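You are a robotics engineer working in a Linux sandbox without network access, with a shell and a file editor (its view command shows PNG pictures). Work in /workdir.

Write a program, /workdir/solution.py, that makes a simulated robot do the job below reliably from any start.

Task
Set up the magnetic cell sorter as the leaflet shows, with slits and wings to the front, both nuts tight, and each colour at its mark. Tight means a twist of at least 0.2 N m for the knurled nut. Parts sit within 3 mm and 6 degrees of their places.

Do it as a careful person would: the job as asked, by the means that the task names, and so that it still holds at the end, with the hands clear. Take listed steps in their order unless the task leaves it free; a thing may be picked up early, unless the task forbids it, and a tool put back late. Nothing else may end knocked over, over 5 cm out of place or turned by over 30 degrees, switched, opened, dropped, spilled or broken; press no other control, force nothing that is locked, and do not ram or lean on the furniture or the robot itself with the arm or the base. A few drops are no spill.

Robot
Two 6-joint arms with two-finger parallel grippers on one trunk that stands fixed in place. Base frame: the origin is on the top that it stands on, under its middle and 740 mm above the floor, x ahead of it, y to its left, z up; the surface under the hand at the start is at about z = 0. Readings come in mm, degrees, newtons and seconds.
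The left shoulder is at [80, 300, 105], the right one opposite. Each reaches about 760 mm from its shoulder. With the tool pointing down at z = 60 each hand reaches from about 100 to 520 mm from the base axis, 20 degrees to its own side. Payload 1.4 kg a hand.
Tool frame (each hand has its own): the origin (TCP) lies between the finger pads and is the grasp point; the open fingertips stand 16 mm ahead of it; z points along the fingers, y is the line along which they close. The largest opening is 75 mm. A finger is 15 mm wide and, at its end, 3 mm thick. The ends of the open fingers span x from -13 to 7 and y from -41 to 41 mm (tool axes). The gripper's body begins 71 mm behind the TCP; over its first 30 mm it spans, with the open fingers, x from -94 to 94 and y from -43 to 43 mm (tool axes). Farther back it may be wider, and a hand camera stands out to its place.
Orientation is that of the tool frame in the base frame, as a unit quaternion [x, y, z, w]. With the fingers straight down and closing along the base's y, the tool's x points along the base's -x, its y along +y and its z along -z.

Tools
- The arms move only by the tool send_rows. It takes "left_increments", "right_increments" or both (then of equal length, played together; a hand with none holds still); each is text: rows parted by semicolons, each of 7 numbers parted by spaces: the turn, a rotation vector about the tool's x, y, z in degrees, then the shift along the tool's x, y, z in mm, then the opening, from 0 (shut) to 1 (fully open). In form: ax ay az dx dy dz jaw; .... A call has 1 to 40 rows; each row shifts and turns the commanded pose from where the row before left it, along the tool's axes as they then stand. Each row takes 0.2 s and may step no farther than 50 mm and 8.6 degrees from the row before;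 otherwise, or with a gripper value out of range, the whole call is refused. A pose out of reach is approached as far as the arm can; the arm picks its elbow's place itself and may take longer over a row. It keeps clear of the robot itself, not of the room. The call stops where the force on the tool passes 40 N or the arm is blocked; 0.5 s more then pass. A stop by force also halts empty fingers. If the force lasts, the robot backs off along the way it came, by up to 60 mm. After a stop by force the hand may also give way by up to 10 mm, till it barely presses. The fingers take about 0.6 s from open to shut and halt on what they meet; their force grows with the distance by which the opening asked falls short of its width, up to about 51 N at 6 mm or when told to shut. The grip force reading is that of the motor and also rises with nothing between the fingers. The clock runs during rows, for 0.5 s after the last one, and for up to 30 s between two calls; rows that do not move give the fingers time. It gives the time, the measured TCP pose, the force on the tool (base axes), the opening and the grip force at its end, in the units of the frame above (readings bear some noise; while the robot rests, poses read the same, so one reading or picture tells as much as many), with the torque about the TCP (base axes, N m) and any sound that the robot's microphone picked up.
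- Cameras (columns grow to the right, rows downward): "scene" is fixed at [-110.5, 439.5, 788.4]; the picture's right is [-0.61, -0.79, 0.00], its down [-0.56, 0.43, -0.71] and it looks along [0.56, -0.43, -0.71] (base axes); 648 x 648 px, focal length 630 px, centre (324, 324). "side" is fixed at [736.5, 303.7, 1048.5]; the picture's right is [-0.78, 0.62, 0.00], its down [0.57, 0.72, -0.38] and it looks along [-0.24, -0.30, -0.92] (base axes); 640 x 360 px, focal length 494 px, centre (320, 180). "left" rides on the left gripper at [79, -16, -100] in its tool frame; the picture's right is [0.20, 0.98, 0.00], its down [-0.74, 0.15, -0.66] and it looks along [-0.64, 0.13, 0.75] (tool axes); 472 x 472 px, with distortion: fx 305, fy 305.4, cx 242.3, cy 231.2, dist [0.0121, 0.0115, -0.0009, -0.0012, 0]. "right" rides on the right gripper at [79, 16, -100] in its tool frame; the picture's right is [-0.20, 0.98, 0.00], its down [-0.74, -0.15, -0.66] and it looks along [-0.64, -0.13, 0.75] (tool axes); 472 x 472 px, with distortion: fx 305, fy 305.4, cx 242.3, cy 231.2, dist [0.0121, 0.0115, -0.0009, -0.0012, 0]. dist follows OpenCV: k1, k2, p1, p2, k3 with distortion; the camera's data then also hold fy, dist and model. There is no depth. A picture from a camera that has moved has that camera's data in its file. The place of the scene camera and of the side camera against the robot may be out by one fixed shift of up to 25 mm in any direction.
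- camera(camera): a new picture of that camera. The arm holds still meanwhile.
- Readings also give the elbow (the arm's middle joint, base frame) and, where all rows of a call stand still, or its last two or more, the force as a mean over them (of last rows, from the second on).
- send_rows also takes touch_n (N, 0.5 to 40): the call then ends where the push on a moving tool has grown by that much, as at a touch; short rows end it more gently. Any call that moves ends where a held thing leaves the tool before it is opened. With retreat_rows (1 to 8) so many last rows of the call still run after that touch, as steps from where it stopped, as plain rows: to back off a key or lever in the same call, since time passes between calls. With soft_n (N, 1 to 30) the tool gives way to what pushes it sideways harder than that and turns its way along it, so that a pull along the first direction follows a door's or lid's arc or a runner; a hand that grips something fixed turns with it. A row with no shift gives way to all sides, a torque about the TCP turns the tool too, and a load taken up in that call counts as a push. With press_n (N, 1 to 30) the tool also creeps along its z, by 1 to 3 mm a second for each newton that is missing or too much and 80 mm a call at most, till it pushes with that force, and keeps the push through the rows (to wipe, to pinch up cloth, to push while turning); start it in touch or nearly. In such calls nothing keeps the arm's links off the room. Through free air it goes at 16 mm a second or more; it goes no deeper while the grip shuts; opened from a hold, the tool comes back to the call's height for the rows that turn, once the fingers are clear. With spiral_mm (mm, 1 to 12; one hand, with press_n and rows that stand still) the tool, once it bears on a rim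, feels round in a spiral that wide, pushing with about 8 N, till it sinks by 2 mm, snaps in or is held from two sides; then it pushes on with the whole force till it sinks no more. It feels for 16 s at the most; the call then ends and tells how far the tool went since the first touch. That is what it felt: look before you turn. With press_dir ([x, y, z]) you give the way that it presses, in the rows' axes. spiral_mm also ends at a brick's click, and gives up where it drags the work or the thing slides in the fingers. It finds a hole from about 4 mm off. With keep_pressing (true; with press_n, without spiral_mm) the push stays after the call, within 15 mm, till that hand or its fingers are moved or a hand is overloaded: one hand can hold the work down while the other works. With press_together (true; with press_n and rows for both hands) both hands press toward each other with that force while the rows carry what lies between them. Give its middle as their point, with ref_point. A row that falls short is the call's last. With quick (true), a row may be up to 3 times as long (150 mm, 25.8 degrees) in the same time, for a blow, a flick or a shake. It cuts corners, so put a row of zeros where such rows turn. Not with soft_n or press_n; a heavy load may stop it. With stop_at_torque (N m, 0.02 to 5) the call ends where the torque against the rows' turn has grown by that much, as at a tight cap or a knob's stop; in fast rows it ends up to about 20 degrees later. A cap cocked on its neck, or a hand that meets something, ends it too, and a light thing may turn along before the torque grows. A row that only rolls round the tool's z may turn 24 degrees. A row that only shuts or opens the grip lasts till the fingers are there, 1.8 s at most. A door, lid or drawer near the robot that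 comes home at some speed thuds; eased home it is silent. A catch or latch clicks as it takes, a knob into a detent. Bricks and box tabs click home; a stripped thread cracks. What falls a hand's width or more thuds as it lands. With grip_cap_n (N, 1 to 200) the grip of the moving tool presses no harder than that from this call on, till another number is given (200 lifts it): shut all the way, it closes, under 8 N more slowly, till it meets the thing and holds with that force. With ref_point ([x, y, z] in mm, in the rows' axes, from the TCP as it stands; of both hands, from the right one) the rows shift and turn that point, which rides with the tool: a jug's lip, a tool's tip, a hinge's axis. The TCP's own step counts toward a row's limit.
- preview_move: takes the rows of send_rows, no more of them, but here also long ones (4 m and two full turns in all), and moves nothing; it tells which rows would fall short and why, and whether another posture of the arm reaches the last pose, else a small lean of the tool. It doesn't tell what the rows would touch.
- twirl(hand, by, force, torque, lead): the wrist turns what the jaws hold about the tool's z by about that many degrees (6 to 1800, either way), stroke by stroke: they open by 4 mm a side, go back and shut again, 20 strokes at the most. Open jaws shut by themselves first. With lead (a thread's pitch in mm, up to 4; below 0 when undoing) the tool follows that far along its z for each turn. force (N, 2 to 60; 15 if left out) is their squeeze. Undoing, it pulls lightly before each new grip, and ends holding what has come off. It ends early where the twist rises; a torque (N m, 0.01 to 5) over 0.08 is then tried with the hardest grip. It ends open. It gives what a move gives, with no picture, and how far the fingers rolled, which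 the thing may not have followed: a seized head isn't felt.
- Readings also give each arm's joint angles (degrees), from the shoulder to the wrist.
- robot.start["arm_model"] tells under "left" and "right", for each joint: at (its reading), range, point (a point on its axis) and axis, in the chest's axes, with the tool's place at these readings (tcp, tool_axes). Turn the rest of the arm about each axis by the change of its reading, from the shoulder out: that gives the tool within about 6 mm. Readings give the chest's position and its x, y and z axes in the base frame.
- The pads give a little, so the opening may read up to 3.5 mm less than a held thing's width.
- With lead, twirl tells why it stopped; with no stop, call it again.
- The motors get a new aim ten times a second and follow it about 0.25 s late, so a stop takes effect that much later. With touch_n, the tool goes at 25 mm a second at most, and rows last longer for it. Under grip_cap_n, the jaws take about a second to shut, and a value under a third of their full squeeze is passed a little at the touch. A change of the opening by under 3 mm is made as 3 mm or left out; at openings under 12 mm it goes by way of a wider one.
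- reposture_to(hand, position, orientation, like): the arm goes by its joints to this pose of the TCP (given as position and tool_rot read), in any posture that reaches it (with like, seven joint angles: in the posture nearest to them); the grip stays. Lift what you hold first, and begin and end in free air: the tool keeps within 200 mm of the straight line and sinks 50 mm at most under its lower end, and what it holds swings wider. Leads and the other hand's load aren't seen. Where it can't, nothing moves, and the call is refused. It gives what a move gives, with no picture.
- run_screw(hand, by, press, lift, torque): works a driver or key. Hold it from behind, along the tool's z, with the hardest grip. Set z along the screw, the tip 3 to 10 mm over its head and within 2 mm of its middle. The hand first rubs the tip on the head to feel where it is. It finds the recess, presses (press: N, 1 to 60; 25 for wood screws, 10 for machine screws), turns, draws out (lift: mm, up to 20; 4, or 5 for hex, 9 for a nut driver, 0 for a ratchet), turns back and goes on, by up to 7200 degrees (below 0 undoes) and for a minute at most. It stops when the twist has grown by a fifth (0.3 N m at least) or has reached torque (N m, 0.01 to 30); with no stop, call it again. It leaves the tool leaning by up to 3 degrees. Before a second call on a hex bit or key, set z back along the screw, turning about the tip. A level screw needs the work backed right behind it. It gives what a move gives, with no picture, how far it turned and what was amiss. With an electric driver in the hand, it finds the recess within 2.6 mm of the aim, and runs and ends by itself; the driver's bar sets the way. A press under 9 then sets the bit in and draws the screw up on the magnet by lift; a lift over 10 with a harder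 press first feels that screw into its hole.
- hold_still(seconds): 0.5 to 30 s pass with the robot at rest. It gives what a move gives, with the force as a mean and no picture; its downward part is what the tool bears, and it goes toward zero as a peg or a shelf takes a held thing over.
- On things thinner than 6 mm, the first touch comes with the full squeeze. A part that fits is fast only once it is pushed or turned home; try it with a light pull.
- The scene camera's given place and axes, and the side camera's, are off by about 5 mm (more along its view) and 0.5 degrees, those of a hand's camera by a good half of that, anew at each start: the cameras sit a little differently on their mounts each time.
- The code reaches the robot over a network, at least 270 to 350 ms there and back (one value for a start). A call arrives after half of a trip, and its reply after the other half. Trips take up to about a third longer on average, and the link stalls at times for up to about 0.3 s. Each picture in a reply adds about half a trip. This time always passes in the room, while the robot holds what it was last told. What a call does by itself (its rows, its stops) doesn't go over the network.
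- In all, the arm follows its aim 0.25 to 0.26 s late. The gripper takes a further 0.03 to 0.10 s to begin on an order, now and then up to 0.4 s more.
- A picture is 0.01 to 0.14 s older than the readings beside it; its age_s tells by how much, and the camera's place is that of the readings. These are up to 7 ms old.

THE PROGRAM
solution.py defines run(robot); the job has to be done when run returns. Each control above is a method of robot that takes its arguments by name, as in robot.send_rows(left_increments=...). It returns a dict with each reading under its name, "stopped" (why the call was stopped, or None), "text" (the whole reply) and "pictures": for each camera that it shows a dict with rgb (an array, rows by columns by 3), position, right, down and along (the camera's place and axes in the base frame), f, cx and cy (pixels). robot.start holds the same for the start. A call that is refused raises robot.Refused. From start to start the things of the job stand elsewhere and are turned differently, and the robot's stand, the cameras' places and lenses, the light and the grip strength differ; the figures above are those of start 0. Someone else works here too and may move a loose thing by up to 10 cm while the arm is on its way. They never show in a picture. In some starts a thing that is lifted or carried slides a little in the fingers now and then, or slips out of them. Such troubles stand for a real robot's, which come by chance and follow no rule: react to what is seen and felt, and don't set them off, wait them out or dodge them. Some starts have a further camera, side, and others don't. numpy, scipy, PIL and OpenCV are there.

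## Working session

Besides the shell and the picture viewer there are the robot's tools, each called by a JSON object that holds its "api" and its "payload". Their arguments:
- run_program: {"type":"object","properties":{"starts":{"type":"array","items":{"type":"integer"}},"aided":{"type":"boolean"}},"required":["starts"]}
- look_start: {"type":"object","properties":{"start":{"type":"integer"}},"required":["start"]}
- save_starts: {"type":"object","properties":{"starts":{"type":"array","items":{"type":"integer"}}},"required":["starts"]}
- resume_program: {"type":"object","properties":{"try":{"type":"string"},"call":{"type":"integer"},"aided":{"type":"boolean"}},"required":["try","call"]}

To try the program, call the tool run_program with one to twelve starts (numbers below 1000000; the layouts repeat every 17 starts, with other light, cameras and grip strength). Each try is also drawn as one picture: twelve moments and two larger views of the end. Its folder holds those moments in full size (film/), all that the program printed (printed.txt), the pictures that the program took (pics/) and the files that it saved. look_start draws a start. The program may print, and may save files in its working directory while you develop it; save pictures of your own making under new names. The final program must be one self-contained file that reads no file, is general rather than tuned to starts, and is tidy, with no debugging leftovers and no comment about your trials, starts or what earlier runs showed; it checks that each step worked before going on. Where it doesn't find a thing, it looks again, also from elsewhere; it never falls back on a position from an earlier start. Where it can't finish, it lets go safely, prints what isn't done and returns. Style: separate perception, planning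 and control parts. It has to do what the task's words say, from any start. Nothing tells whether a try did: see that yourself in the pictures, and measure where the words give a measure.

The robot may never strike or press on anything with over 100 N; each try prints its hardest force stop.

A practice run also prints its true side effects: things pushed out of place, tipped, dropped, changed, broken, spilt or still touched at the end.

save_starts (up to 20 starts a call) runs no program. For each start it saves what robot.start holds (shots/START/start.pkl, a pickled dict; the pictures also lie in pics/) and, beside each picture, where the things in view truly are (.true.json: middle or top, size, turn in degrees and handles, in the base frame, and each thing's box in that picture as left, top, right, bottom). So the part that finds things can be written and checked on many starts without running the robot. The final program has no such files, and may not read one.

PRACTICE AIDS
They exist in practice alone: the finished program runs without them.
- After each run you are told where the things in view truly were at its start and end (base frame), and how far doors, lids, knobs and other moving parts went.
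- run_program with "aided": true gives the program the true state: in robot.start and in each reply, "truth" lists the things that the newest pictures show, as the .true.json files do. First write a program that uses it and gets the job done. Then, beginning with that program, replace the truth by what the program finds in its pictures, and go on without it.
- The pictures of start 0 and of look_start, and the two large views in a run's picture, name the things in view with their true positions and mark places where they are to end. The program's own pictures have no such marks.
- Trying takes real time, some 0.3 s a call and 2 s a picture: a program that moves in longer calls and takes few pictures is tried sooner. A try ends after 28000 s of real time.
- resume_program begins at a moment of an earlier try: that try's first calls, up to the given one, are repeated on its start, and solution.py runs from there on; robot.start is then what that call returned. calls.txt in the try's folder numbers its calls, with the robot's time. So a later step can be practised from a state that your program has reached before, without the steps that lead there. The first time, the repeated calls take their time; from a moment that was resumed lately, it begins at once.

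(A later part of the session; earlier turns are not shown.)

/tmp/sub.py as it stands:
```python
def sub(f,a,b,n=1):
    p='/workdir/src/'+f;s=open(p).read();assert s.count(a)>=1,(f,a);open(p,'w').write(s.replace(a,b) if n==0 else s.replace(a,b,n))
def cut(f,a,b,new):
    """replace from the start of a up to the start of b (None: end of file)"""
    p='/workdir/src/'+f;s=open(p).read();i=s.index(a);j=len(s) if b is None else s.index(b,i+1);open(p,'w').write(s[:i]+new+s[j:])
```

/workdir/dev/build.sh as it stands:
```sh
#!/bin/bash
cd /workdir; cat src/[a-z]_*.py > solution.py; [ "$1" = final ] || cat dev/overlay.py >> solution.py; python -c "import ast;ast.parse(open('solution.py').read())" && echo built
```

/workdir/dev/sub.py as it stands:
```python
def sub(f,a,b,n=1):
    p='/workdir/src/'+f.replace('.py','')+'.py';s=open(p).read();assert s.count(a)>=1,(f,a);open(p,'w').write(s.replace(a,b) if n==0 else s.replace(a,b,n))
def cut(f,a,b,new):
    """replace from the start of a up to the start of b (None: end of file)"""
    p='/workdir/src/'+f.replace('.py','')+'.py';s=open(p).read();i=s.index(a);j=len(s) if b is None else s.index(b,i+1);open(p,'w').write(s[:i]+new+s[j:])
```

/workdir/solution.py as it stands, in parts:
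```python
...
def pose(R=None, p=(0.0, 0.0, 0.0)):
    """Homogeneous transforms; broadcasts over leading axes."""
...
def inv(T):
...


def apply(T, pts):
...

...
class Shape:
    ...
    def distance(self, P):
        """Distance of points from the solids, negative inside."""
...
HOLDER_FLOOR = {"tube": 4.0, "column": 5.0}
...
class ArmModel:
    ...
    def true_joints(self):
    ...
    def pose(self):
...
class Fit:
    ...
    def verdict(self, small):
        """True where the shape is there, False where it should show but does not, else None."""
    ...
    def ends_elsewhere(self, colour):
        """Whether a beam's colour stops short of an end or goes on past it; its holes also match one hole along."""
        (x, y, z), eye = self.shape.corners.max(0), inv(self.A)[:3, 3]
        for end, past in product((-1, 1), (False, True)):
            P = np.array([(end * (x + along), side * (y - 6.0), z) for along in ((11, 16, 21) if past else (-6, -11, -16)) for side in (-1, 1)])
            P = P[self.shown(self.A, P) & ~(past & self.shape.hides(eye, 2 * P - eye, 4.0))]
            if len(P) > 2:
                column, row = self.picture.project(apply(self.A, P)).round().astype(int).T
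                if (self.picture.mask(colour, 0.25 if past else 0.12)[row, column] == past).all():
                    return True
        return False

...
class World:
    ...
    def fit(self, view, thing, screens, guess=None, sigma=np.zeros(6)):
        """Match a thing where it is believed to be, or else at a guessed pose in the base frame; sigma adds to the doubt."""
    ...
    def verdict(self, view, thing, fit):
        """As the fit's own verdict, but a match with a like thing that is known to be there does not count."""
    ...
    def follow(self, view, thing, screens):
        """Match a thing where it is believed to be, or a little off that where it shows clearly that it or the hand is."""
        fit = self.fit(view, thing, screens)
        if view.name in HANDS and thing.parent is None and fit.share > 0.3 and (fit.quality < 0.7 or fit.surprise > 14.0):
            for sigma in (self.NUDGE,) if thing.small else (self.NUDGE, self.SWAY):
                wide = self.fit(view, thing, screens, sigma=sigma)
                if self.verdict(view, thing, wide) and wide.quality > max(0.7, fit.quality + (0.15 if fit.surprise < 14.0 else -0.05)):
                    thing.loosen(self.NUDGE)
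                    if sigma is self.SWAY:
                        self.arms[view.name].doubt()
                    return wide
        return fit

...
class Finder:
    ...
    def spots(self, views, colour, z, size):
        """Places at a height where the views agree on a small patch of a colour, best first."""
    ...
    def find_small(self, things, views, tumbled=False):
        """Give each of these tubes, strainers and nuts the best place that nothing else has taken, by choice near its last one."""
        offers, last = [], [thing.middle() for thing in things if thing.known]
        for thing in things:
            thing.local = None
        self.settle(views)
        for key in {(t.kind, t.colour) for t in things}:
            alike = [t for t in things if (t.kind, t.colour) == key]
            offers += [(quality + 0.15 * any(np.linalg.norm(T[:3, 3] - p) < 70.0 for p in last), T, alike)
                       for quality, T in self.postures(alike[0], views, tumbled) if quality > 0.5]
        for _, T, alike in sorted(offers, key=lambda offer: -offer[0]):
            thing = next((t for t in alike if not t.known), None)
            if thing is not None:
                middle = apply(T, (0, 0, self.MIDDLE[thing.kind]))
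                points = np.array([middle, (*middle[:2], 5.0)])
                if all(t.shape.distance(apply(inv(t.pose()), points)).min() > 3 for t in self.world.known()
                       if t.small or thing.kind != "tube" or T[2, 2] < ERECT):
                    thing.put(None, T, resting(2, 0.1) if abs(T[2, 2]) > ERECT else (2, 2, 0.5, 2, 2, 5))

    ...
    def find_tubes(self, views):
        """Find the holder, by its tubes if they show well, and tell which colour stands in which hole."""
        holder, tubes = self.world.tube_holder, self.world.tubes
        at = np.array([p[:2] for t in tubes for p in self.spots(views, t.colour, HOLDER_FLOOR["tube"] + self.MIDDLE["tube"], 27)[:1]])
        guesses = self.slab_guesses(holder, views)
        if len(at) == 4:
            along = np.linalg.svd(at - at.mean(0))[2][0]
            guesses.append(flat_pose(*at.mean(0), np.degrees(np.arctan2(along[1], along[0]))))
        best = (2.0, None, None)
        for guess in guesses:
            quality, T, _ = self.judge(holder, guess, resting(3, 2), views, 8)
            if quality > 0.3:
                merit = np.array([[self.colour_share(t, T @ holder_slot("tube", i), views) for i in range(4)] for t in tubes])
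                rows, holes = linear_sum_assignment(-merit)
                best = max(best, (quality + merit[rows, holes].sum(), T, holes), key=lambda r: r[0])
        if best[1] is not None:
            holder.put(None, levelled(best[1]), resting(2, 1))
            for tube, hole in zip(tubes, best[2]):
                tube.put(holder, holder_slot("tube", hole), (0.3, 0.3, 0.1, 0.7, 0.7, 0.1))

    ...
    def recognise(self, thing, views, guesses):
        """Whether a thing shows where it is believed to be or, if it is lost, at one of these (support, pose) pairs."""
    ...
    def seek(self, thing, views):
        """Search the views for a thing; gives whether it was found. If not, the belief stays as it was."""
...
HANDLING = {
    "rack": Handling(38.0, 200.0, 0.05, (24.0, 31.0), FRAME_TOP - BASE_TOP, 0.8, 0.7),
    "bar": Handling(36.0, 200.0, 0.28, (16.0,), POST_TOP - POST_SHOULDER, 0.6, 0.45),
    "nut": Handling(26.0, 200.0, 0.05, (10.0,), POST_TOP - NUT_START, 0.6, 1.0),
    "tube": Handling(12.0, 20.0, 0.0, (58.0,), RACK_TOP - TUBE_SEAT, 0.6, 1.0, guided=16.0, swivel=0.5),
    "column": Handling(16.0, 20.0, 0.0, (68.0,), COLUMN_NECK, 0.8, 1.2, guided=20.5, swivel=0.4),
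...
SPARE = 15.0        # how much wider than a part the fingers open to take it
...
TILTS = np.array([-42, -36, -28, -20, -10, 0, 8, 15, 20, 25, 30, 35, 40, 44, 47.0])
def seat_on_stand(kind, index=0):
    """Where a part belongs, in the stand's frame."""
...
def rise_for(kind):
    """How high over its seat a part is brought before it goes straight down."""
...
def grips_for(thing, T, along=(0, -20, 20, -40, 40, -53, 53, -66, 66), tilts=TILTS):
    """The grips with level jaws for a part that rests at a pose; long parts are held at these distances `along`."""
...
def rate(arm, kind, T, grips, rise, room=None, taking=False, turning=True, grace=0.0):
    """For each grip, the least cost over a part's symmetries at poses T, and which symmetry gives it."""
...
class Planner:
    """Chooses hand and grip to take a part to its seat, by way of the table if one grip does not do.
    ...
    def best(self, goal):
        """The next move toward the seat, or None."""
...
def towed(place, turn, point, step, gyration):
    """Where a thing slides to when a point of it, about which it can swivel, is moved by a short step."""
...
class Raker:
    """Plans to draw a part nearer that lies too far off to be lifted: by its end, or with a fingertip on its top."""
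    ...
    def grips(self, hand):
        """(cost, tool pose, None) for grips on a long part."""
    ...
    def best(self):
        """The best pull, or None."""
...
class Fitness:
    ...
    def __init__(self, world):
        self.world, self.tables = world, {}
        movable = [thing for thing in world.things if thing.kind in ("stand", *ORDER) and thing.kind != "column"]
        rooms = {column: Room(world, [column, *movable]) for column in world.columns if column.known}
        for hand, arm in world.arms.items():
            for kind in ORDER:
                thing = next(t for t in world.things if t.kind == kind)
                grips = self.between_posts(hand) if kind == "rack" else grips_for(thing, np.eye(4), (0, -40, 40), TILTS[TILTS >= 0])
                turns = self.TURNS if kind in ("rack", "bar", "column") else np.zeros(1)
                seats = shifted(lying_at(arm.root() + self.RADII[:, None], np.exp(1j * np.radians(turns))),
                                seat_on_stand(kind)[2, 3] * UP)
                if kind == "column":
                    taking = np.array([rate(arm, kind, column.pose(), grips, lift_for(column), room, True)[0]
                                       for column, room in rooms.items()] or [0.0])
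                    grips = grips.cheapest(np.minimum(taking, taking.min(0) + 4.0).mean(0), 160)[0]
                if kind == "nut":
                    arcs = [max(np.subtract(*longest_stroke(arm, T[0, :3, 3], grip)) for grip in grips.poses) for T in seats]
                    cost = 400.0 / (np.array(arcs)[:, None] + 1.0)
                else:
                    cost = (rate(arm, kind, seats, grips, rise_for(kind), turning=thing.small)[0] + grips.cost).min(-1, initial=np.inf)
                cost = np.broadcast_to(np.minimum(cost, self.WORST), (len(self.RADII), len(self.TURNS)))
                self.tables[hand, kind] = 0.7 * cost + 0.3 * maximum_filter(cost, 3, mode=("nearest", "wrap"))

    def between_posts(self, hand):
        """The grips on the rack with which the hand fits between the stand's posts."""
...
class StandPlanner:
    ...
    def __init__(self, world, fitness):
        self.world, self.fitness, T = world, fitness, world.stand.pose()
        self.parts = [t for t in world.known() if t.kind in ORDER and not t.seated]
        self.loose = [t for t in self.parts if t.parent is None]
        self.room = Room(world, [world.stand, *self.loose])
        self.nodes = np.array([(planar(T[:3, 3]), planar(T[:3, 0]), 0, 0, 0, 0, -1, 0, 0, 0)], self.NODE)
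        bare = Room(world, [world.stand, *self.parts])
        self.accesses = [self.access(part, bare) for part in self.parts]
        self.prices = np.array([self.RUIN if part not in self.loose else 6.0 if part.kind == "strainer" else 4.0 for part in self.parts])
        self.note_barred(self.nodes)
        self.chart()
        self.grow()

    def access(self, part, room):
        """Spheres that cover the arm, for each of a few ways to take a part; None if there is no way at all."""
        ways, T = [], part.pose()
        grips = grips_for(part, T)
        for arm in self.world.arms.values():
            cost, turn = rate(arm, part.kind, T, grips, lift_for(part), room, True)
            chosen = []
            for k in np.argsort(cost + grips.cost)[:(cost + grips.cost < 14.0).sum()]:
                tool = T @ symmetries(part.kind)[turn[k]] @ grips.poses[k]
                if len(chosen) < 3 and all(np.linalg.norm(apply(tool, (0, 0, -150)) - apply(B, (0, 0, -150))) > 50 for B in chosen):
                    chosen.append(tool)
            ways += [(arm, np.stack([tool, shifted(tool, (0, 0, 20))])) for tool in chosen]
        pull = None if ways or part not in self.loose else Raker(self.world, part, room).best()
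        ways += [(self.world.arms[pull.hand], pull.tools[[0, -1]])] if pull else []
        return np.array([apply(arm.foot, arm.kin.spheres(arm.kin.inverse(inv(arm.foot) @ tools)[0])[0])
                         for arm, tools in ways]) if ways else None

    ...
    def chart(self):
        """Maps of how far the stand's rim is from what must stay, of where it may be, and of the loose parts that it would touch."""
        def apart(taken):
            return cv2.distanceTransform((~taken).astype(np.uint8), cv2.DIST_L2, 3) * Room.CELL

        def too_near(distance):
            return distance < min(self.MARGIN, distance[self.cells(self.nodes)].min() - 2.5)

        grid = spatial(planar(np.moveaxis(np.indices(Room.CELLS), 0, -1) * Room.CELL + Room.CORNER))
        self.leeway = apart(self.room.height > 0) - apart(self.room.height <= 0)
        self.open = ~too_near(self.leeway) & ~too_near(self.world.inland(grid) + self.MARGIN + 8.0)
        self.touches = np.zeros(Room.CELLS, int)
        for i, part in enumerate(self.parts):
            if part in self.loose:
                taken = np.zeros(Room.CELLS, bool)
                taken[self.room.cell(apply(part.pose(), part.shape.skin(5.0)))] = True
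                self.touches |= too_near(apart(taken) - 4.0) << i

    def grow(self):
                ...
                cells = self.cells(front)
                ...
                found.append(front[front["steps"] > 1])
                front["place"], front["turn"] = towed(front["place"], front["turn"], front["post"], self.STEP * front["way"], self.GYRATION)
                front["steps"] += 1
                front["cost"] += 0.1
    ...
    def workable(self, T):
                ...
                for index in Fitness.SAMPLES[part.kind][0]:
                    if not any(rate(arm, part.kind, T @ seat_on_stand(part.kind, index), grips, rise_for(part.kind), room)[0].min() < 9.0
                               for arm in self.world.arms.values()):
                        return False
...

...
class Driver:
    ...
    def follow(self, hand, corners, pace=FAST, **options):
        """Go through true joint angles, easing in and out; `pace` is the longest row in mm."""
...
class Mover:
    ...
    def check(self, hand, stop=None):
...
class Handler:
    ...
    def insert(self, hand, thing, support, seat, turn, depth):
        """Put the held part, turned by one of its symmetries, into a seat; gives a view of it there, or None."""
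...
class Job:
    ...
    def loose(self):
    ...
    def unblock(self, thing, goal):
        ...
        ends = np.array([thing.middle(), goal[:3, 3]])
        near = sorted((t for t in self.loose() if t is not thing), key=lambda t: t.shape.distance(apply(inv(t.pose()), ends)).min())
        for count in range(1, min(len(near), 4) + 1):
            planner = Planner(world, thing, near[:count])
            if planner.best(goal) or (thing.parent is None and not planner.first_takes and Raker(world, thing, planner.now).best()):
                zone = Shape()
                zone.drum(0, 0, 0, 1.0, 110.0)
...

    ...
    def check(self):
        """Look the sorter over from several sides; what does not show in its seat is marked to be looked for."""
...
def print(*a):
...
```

```bash
cd /workdir && awk 'length>130 {print FILENAME": "FNR": "$0}' src/i_rake.py src/n_move.py; sed -n 98,104p src/i_rake.py; sed -n 122,127p src/i_rake.py; sed -n 98,104p src/n_move.py; sed -n 178,185p src/n_move.py; head -5 solution.py; grep -n "^# ---" solution.py
```

```text
src/i_rake.py: 103:         gap = np.minimum.accumulate(self.gap(hand, tools, 0.0 if contact is not None else HANDLING[self.thing.kind].width + SPARE))
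src/i_rake.py: 125:                 or any(np.isfinite(rate(arm, self.thing.kind, T, grips_for(self.thing, T), Planner.LIFT, self.room, True)[0]).any()
src/n_move.py: 101:             self.mover.check(hand, drive.follow(hand, [arm.true_joints() - (0, np.clip(arm.q[1] + 15.0, 0, 25), 0, 0, 0, 0), homes[hand]]))
src/n_move.py: 182:                 if (loose and finder.seek(thing, views)) or finder.recognise(thing, views, guesses) or (not loose and finder.seek(thing, views)):
        point = 0.0 if contact is None or self.thing.small else contact - self.middle
        for _ in tools[1:]:
            states.append(towed(*states[-1], point, way, 0.6 * shape.ball()[1]))
        moves = lying_at(*np.array(states).T) @ pose(p=-spatial(self.middle))
        swept = self.room.gaps(carry(moves, self.skin * (1, 1, 0)))
        gap = np.minimum.accumulate(self.gap(hand, tools, 0.0 if contact is not None else HANDLING[self.thing.kind].width + SPARE))
        count = int(np.cumprod((gap > 3.0) & (swept >= min(swept[0], 8.0))).sum())
        """Whether the part can be taken after a pull, or has at least come in from afar."""
        T, arms = pull.track[-1], self.world.arms.values()
        return (min(abs(self.middle - arm.root()) for arm in arms) > 600.0
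                or any(np.isfinite(rate(arm, self.thing.kind, T, grips_for(self.thing, T), Planner.LIFT, self.room, True)[0]).any()
                       for arm in arms))

        views, homes = [world.view(name, data) for name, data in drive.reply.get("pictures", {}).items()], {}
        for hand, arm in world.arms.items():
            homes[hand] = RESTS[np.abs(RESTS - (arm.q[0], -15, 80, 85, 90, 0)).sum(1).argmin()]
            self.mover.check(hand, drive.follow(hand, [arm.true_joints() - (0, np.clip(arm.q[1] + 15.0, 0, 25), 0, 0, 0, 0), homes[hand]]))
            drive.resync(hand)
        views += [drive.picture(name) for name in self.fixed]
        for hand in HANDS:
                for support in thing.lineage()[:-1]:
                    if finder.votes(support, views) < 0:
                        finder.seek(support, views)
                loose = thing.known and thing.small and thing.parent is None
                if (loose and finder.seek(thing, views)) or finder.recognise(thing, views, guesses) or (not loose and finder.seek(thing, views)):
                    thing.misses = 0
                    return True
        return False
from collections import Counter
from contextlib import contextmanager
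from functools import cached_property, lru_cache
from itertools import product
from typing import NamedTuple
20:# ---------------------------------------------------------------- geometry
138:# -------------------------------------------------------------- kinematics
224:# ------------------------------------------------------------ shape models
390:# ------------------------------------------------------ the sorter's parts
511:# ------------------------------------------------------- the robot's shape
556:# ---------------------------------------------------- perception: pictures
670:# ----------------------------------------------- perception: the world model
1226:# ------------------------------------------------ perception: finding things
1630:# ------------------------------------------------------- planning: free room
1817:# ------------------------------------------------------------ planning: grips
2089:# --------------------------------------- planning: sliding things on the table
2220:# ------------------------------------------- planning: a good place for the stand
2500:# ------------------------------------------- planning: where to look and to wait
2562:# ------------------------------------------------------------------ control
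2938:# ------------------------------------------------------- control: handling parts
3288:# ------------------------------------------------------------------ the job
```

```bash
cd /workdir && dev/build.sh final && cp solution.py /tmp/before_tidy.py && cat > /tmp/tidy.py <<'E'
import sys
sys.path.insert(0,'dev')
from sub import sub
sub('e_world',"""            P = np.array([(end * (x + along), side * (y - 6.0), z) for along in ((11, 16, 21) if past else (-6, -11, -16)) for side in (-1, 1)])""",
"""            P = np.array([(end * (x + along), side * (y - 6.0), z)
                          for along in ((11, 16, 21) if past else (-6, -11, -16)) for side in (-1, 1)])""")
sub('e_world',"""                if self.verdict(view, thing, wide) and wide.quality > max(0.7, fit.quality + (0.15 if fit.surprise < 14.0 else -0.05)):""",
"""                if (self.verdict(view, thing, wide)
                        and wide.quality > max(0.7, fit.quality + (0.15 if fit.surprise < 14.0 else -0.05))):""")
sub('f_find','''        """Give each of these tubes, strainers and nuts the best place that nothing else has taken, by choice near its last one."""''',
'''        """Give each of these small things the best place that nothing else has taken, by choice near its last one."""''')
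sub('f_find',"""        at = np.array([p[:2] for t in tubes for p in self.spots(views, t.colour, HOLDER_FLOOR["tube"] + self.MIDDLE["tube"], 27)[:1]])""",
"""        at = np.array([p[:2] for t in tubes
                       for p in self.spots(views, t.colour, HOLDER_FLOOR["tube"] + self.MIDDLE["tube"], 27)[:1]])""")
sub('i_rake',"""        gap = np.minimum.accumulate(self.gap(hand, tools, 0.0 if contact is not None else HANDLING[self.thing.kind].width + SPARE))""",
"""        opening = 0.0 if contact is not None else HANDLING[self.thing.kind].width + SPARE
        gap = np.minimum.accumulate(self.gap(hand, tools, opening))""")
sub('i_rake',"""                or any(np.isfinite(rate(arm, self.thing.kind, T, grips_for(self.thing, T), Planner.LIFT, self.room, True)[0]).any()
                       for arm in arms))""",
"""                or any(np.isfinite(rate(arm, self.thing.kind, T, grips_for(self.thing, T), Planner.LIFT,
                                        self.room, True)[0]).any() for arm in arms))""")
sub('j_stand',"""                grips = self.between_posts(hand) if kind == "rack" else grips_for(thing, np.eye(4), (0, -40, 40), TILTS[TILTS >= 0])""",
"""                grips = (self.between_posts(hand) if kind == "rack"
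                         else grips_for(thing, np.eye(4), (0, -40, 40), TILTS[TILTS >= 0]))""")
sub('j_stand',"""                    cost = (rate(arm, kind, seats, grips, rise_for(kind), turning=thing.small)[0] + grips.cost).min(-1, initial=np.inf)""",
"""                    cost = (rate(arm, kind, seats, grips, rise_for(kind), turning=thing.small)[0]
                            + grips.cost).min(-1, initial=np.inf)""")
sub('j_stand',"""        self.prices = np.array([self.RUIN if part not in self.loose else 6.0 if part.kind == "strainer" else 4.0 for part in self.parts])""",
"""        self.prices = np.array([self.RUIN if part not in self.loose else 6.0 if part.kind == "strainer" else 4.0
                                for part in self.parts])""")
sub('j_stand',"""                if len(chosen) < 3 and all(np.linalg.norm(apply(tool, (0, 0, -150)) - apply(B, (0, 0, -150))) > 50 for B in chosen):""",
"""                if len(chosen) < 3 and all(np.linalg.norm(apply(tool, (0, 0, -150)) - apply(B, (0, 0, -150))) > 50
                                           for B in chosen):""")
sub('j_stand','''        """Maps of how far the stand's rim is from what must stay, of where it may be, and of the loose parts that it would touch."""''',
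'''        """Maps for the stand's rim: how far it is from what must stay, where it may be, and what it would touch."""''')
sub('j_stand',"""                front["place"], front["turn"] = towed(front["place"], front["turn"], front["post"], self.STEP * front["way"], self.GYRATION)""",
"""                front["place"], front["turn"] = towed(front["place"], front["turn"], front["post"],
                                                      self.STEP * front["way"], self.GYRATION)""")
sub('j_stand',"""                    if not any(rate(arm, part.kind, T @ seat_on_stand(part.kind, index), grips, rise_for(part.kind), room)[0].min() < 9.0
""","""                    seat = T @ seat_on_stand(part.kind, index)
                    if not any(rate(arm, part.kind, seat, grips, rise_for(part.kind), room)[0].min() < 9.0
""")
sub('n_move',"""            self.mover.check(hand, drive.follow(hand, [arm.true_joints() - (0, np.clip(arm.q[1] + 15.0, 0, 25), 0, 0, 0, 0), homes[hand]]))""",
"""            raised = arm.true_joints() - (0, np.clip(arm.q[1] + 15.0, 0, 25), 0, 0, 0, 0)
            self.mover.check(hand, drive.follow(hand, [raised, homes[hand]]))""")
sub('n_move',"""                if (loose and finder.seek(thing, views)) or finder.recognise(thing, views, guesses) or (not loose and finder.seek(thing, views)):""",
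"""                if ((loose and finder.seek(thing, views)) or finder.recognise(thing, views, guesses)
                        or (not loose and finder.seek(thing, views))):""")
sub('p_job',"""        near = sorted((t for t in self.loose() if t is not thing), key=lambda t: t.shape.distance(apply(inv(t.pose()), ends)).min())""",
"""        near = sorted((t for t in self.loose() if t is not thing),
                      key=lambda t: t.shape.distance(apply(inv(t.pose()), ends)).min())""")
sub('p_job',"""            if planner.best(goal) or (thing.parent is None and not planner.first_takes and Raker(world, thing, planner.now).best()):""",
"""            if planner.best(goal) or (thing.parent is None and not planner.first_takes
                                      and Raker(world, thing, planner.now).best()):""")
sub('a_kin',"from collections import Counter\n",'''"""Sets up the magnetic cell sorter in the leaflet's order: stand, rack, tubes, bar, nuts, columns, strainers.

Perception matches outline models of the parts to the pictures, and keeps one joint estimate of the parts' poses and
of the errors of the arms and cameras. Planning chooses grips, ways and a place for the stand from that estimate.
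Control moves the arms, looks before and after each contact, and raises Trouble where a step has not worked.
Lengths are in mm and angles in degrees; poses are 4 x 4 matrices in the base frame unless said otherwise.
"""
from collections import Counter
''')
E
python /tmp/tidy.py && dev/build.sh final && awk 'length>130 {print FNR": "length}' solution.py; python - <<'E'
import ast,difflib
a=ast.unparse(ast.parse(open('/tmp/before_tidy.py').read())).splitlines();b=ast.unparse(ast.parse(open('/workdir/solution.py').read())).splitlines()
for l in difflib.unified_diff(a,b,n=0,lineterm=''): print(l[:200])
E
python -m pyflakes solution.py 2>&1 | head
```

```text
built
built
--- 
+++ 
@@ -0,0 +1,7 @@
+"""Sets up the magnetic cell sorter in the leaflet's order: stand, rack, tubes, bar, nuts, columns, strainers.
+
+Perception matches outline models of the parts to the pictures, and keeps one joint estimate of the parts' poses and
+of the errors of the arms and cameras. Planning chooses grips, ways and a place for the stand from that estimate.
+Control moves the arms, looks before and after each contact, and raises Trouble where a step has not worked.
+Lengths are in mm and angles in degrees; poses are 4 x 4 matrices in the base frame unless said otherwise.
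+"""
@@ -1302 +1309 @@
-        """Give each of these tubes, strainers and nuts the best place that nothing else has taken, by choice near its last one."""
+        """Give each of these small things the best place that nothing else has taken, by choice near its last one."""
@@ -2008 +2015,2 @@
-        gap = np.minimum.accumulate(self.gap(hand, tools, 0.0 if contact is not None else HANDLING[self.thing.kind].width + SPARE))
+        opening = 0.0 if contact is not None else HANDLING[self.thing.kind].width + SPARE
+        gap = np.minimum.accumulate(self.gap(hand, tools, opening))
@@ -2181 +2189 @@
-        """Maps of how far the stand's rim is from what must stay, of where it may be, and of the loose parts that it would touch."""
+        """Maps for the stand's rim: how far it is from what must stay, where it may be, and what it would touch."""
@@ -2262 +2270,2 @@
-                    if not any((rate(arm, part.kind, T @ seat_on_stand(part.kind, index), grips, rise_for(part.kind), room)[0].min() < 9.0 for arm in self.world.arms.values())):
+                    seat = T @ seat_on_stand(part.kind, index)
+                    if not any((rate(arm, part.kind, seat, grips, rise_for(part.kind), room)[0].min() < 9.0 for arm in self.world.arms.values())):
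@@ -2617 +2626,2 @@
-            self.mover.check(hand, drive.follow(hand, [arm.true_joints() - (0, np.clip(arm.q[1] + 15.0, 0, 25), 0, 0, 0, 0), homes[hand]]))
+            raised = arm.true_joints() - (0, np.clip(arm.q[1] + 15.0, 0, 25), 0, 0, 0, 0)
+            self.mover.check(hand, drive.follow(hand, [raised, homes[hand]]))
python3.13: No module named pyflakes
```

```bash
cd /workdir && cat dev/overlay.py
```

```text
# ================= development overlay (not part of the program) =================
import pickle, io, zlib, builtins, traceback, time as _time, os
class P_(pickle.Pickler):
    def persistent_id(s,o):
        if isinstance(o,Tap): return 'TAP'
        return o.__name__ if isinstance(o,type) and globals().get(o.__name__) is o else None
class U_(pickle.Unpickler):
    def persistent_load(s,n): return globals()[n]
def dumps(o):
    b=io.BytesIO();P_(b).dump(o);return zlib.compress(b.getvalue(),1)
def loads(f): return U_(io.BytesIO(zlib.decompress(open(f,'rb').read()))).load()
TAP=None
class Tap:
    def __init__(s,robot,record=True):
        s.robot,s.start,s.Refused,s.n,s.t,s.truth=robot,robot.start,robot.Refused,0,robot.start['time_s'],None
        s.log=open('log.txt' if record else os.devnull,'w',buffering=1);s.rec=open('replies.pkl' if record else os.devnull,'wb');s.keep('start',{},robot.start)
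    def keep(s,name,kw,r):
        if 'pictures' in r: r=dict(r,pictures={c:dict(p,rgb=cv2.imencode('.png',np.asarray(p['rgb']))[1] if name=='start' else None) for c,p in r['pictures'].items()})
        pickle.dump((name,kw,r),s.rec);s.rec.flush()
    def __getattr__(s,name):
        def call(**kw):
            try: r=getattr(s.robot,name)(**kw)
            except s.Refused as e: s.keep(name,kw,{'refused':str(e)});s.n+=1;note('REFUSED',name,e);raise
            s.n+=1;s.t=r.get('time_s',s.t);s.keep(name,kw,r)
            if r.get('truth'): s.truth=r['truth']
            if r.get('stopped') or 'out of reach' in r.get('text',''): note('STOP',r.get('stopped') or 'out of reach')
            if 'sound' in r.get('text','').lower(): note('SOUND',[l for l in r['text'].split('\n') if 'sound' in l.lower()])
            return r
        return call
def note(*a): builtins.print('[%d %.0fs]'%(TAP.n,TAP.t),*a,file=TAP.log)
def print(*a):
    note('>>',*a)
    if not str(a[0]).startswith(('Taking','Tight','Laying','Drawing','Moving','Setting')): builtins.print('[%d]'%TAP.n,*a)
def _f(v,n=1): return '('+' '.join('%.*f'%(n,x) for x in np.ravel(v))+')'
NAMES={'stand':'sorter stand','rack':'collecting rack','bar':'magnet bar','tube':'collecting tube','column':'separation column','strainer':'cell strainer','nut':'knurled nut'}
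def versus(t):
    T=TAP.truth;T=T['things'] if isinstance(T,dict) else T
    c=[x for x in T or () if x['name']==NAMES.get(t.kind)]
    if not c or not t.known: return ''
    m=t.middle();x=min(c,key=lambda x:np.linalg.norm(m-x['centre']))
    return 'err%s'%_f(m-x['centre'],0)+('' if t.kind in('tube','nut','strainer') else ' yaw %.0f'%wrap(yaw_of(t.pose())-x['yaw']))+(' TILT %d'%x['tilt'] if x['tilt']>3 else '')
def wrapm(cls,name,before=None,after=None):
    f=getattr(cls,name)
    def g(s,*a,**k):
        if before: before(s,*a,**k)
        r=f(s,*a,**k)
        if after: after(s,r,*a,**k)
        return r
    setattr(cls,name,g)
def _look(s,v,cam):
    w=s.world;h=[t for t in w.things if t.parent in w.arms.values()] or [t for t in [JOB.handler.touched] if t]
    note('  look',cam,'seen',sum(x is True for x in v.verdict.values()),'missed',[t.name for t,x in v.verdict.items() if x is False],'|',*['%s %s %s'%(t.name,v.verdict.get(t),versus(t)) for t in h+[w.stand]*(w.stand not in h)],*[_f(t.local[:3,3]) for t in h if t.known and (t.held or t.kind=='nut')])
wrapm(Scout,'look',after=_look)
def _tilt(T): return np.degrees(np.arccos(np.clip(-T[2,2],-1,1)))
wrapm(Handler,'grasp',before=lambda s,h,t,g,*a,**k:note(' grasp',h,t.name,_f(t.middle(),0),'tilt %.0f'%_tilt(t.pose()@g),'grip',_f(g[:3,3],0),'q',_f(s.drive.joints(h,t.pose()@g),0)))
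wrapm(Handler,'shut',after=lambda s,r,h,w,f:note('  shut %.1f'%s.world.arms[h].width))
wrapm(Handler,'lay',before=lambda s,h,t,p:note(' lay',t.name,_f(p[:2,3],0),'yaw %.0f'%yaw_of(p)))
wrapm(Handler,'lower',after=lambda s,r,h,t,p,d:note('  lower',r,_f(untwist(inv(p)@t.pose())),'F',_f(s.drive.reply[h+'_wrist_force'],0),'q',_f(s.world.arms[h].q,0)))
wrapm(Handler,'tow',before=lambda s,t:note(' tow',t.hand,t.post,_f(t.track[0][:2,3],0),'%.0f'%yaw_of(t.track[0]),'->',_f(t.track[-1][:2,3],0),'%.0f'%yaw_of(t.track[-1])))
wrapm(Handler,'drag',after=lambda s,r,h,T:note('  drag miss',_f(s.drive.miss(h,T[-1])),'F',_f(s.drive.reply[h+'_wrist_force'],0)))
wrapm(Handler,'rake',before=lambda s,t,p:note(' rake',p.hand,t.name,'gripped' if p.gripped else 'tip','tilt %.0f'%_tilt(p.tools[0]),_f(p.track[0][:2,3],0),'%.0f'%yaw_of(p.track[0]),'->',_f(p.track[-1][:2,3],0),'%.0f'%yaw_of(p.track[-1])))
wrapm(Driver,'settle',after=lambda s,r,h,T,point=(0,0,0),*a,**k:None if r else note('  unsettled',_f(s.miss(h,T,point))))
wrapm(Scout,'locate',after=lambda s,r,t,*a:note(' locate',t.name,r,*((_f(t.pose()[:3,3],0),'yaw %.0f up %.2f'%(yaw_of(t.pose()),t.pose()[2,2]),versus(t)) if t.known else ())))
wrapm(Tightener,'wrench',after=lambda s,r,h,*a:note('  wrench',r,'%.2f'%s.torque(h)))
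wrapm(Mover,'travel',after=lambda s,r,h,q:None if r else note('  no way',h,_f(s.world.arms[h].q,0),_f(q,0)))
def _survey(s,r):
    note('survey: unknown',[t.name for t in s.world.things if not t.known],*['%s %s'%(t.name,versus(t)) for t in (s.world.stand,s.world.rack,s.world.bar)],'lying',[t.name for t in s.world.known() if t.pose()[2,2]<.7])
wrapm(Scout,'survey',after=_survey)
wrapm(Job,'recover',before=lambda s,e:None if isinstance(e,(Trouble,TAP.Refused)) else (note('BUG',''.join(traceback.format_exception(e))),builtins.print('BUG',''.join(traceback.format_exception(e))[-500:])))
wrapm(Handler,'scrape',after=lambda s,r,h,t,p:note('  scraped',_f(t.pose()[:2,3],0),'%.0f'%yaw_of(t.pose()),versus(t),'F',_f(s.drive.reply[h+'_wrist_force'],0)))
def _save(s,*a):
    if TAP.record and TAP.n!=getattr(s,'saved',None):
        s.saved=TAP.n;s.drive.reply={k:v for k,v in s.drive.reply.items() if k!='pictures'};open('st%d.pkl'%TAP.n,'wb').write(dumps(s))
wrapm(Job,'step',before=_save)
_Job_init=Job.__init__
def _init(s,robot):
    global JOB
    JOB=s;_Job_init(s,robot)
Job.__init__=_init
_run=run
def run(robot,record=True):
    global TAP,JOB
    TAP=Tap(robot,record);TAP.record=record;t0=_time.process_time()
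    try:
        if robot.start['time_s']>0:
            f=open('/workdir/dev/resume.txt').read().split();JOB=loads(f[0]);TAP.n=JOB.saved;JOB.drive.robot=TAP;open('resumed.txt','w').write(f[0]) if record else 0
            JOB.MOST_STEPS=int(f[1]) if len(f)>1 else 160
            JOB.work()
            if len(f)<2: JOB.finish()
        else: _run(TAP)
    except Exception:
        if not record: raise
        note(traceback.format_exc());builtins.print(traceback.format_exc()[-700:])
    builtins.print('calls',TAP.n,'time %.0f cpu %.0f'%(TAP.t,_time.process_time()-t0))
```

```bash
cd /workdir && rm -rf /tmp/src_035 && cp -r src /tmp/src_035 && dev/build.sh final && grep -n "open(\|pickle\|overlay\|truth" solution.py | head; ls runs | tail -3; df -h /workdir /tmp | tail -2
```

```text
built
034_start96
034_start97
034_start98
/dev/vda        252G   14G   69G  17% /
/dev/vda        252G   14G   69G  17% /
```

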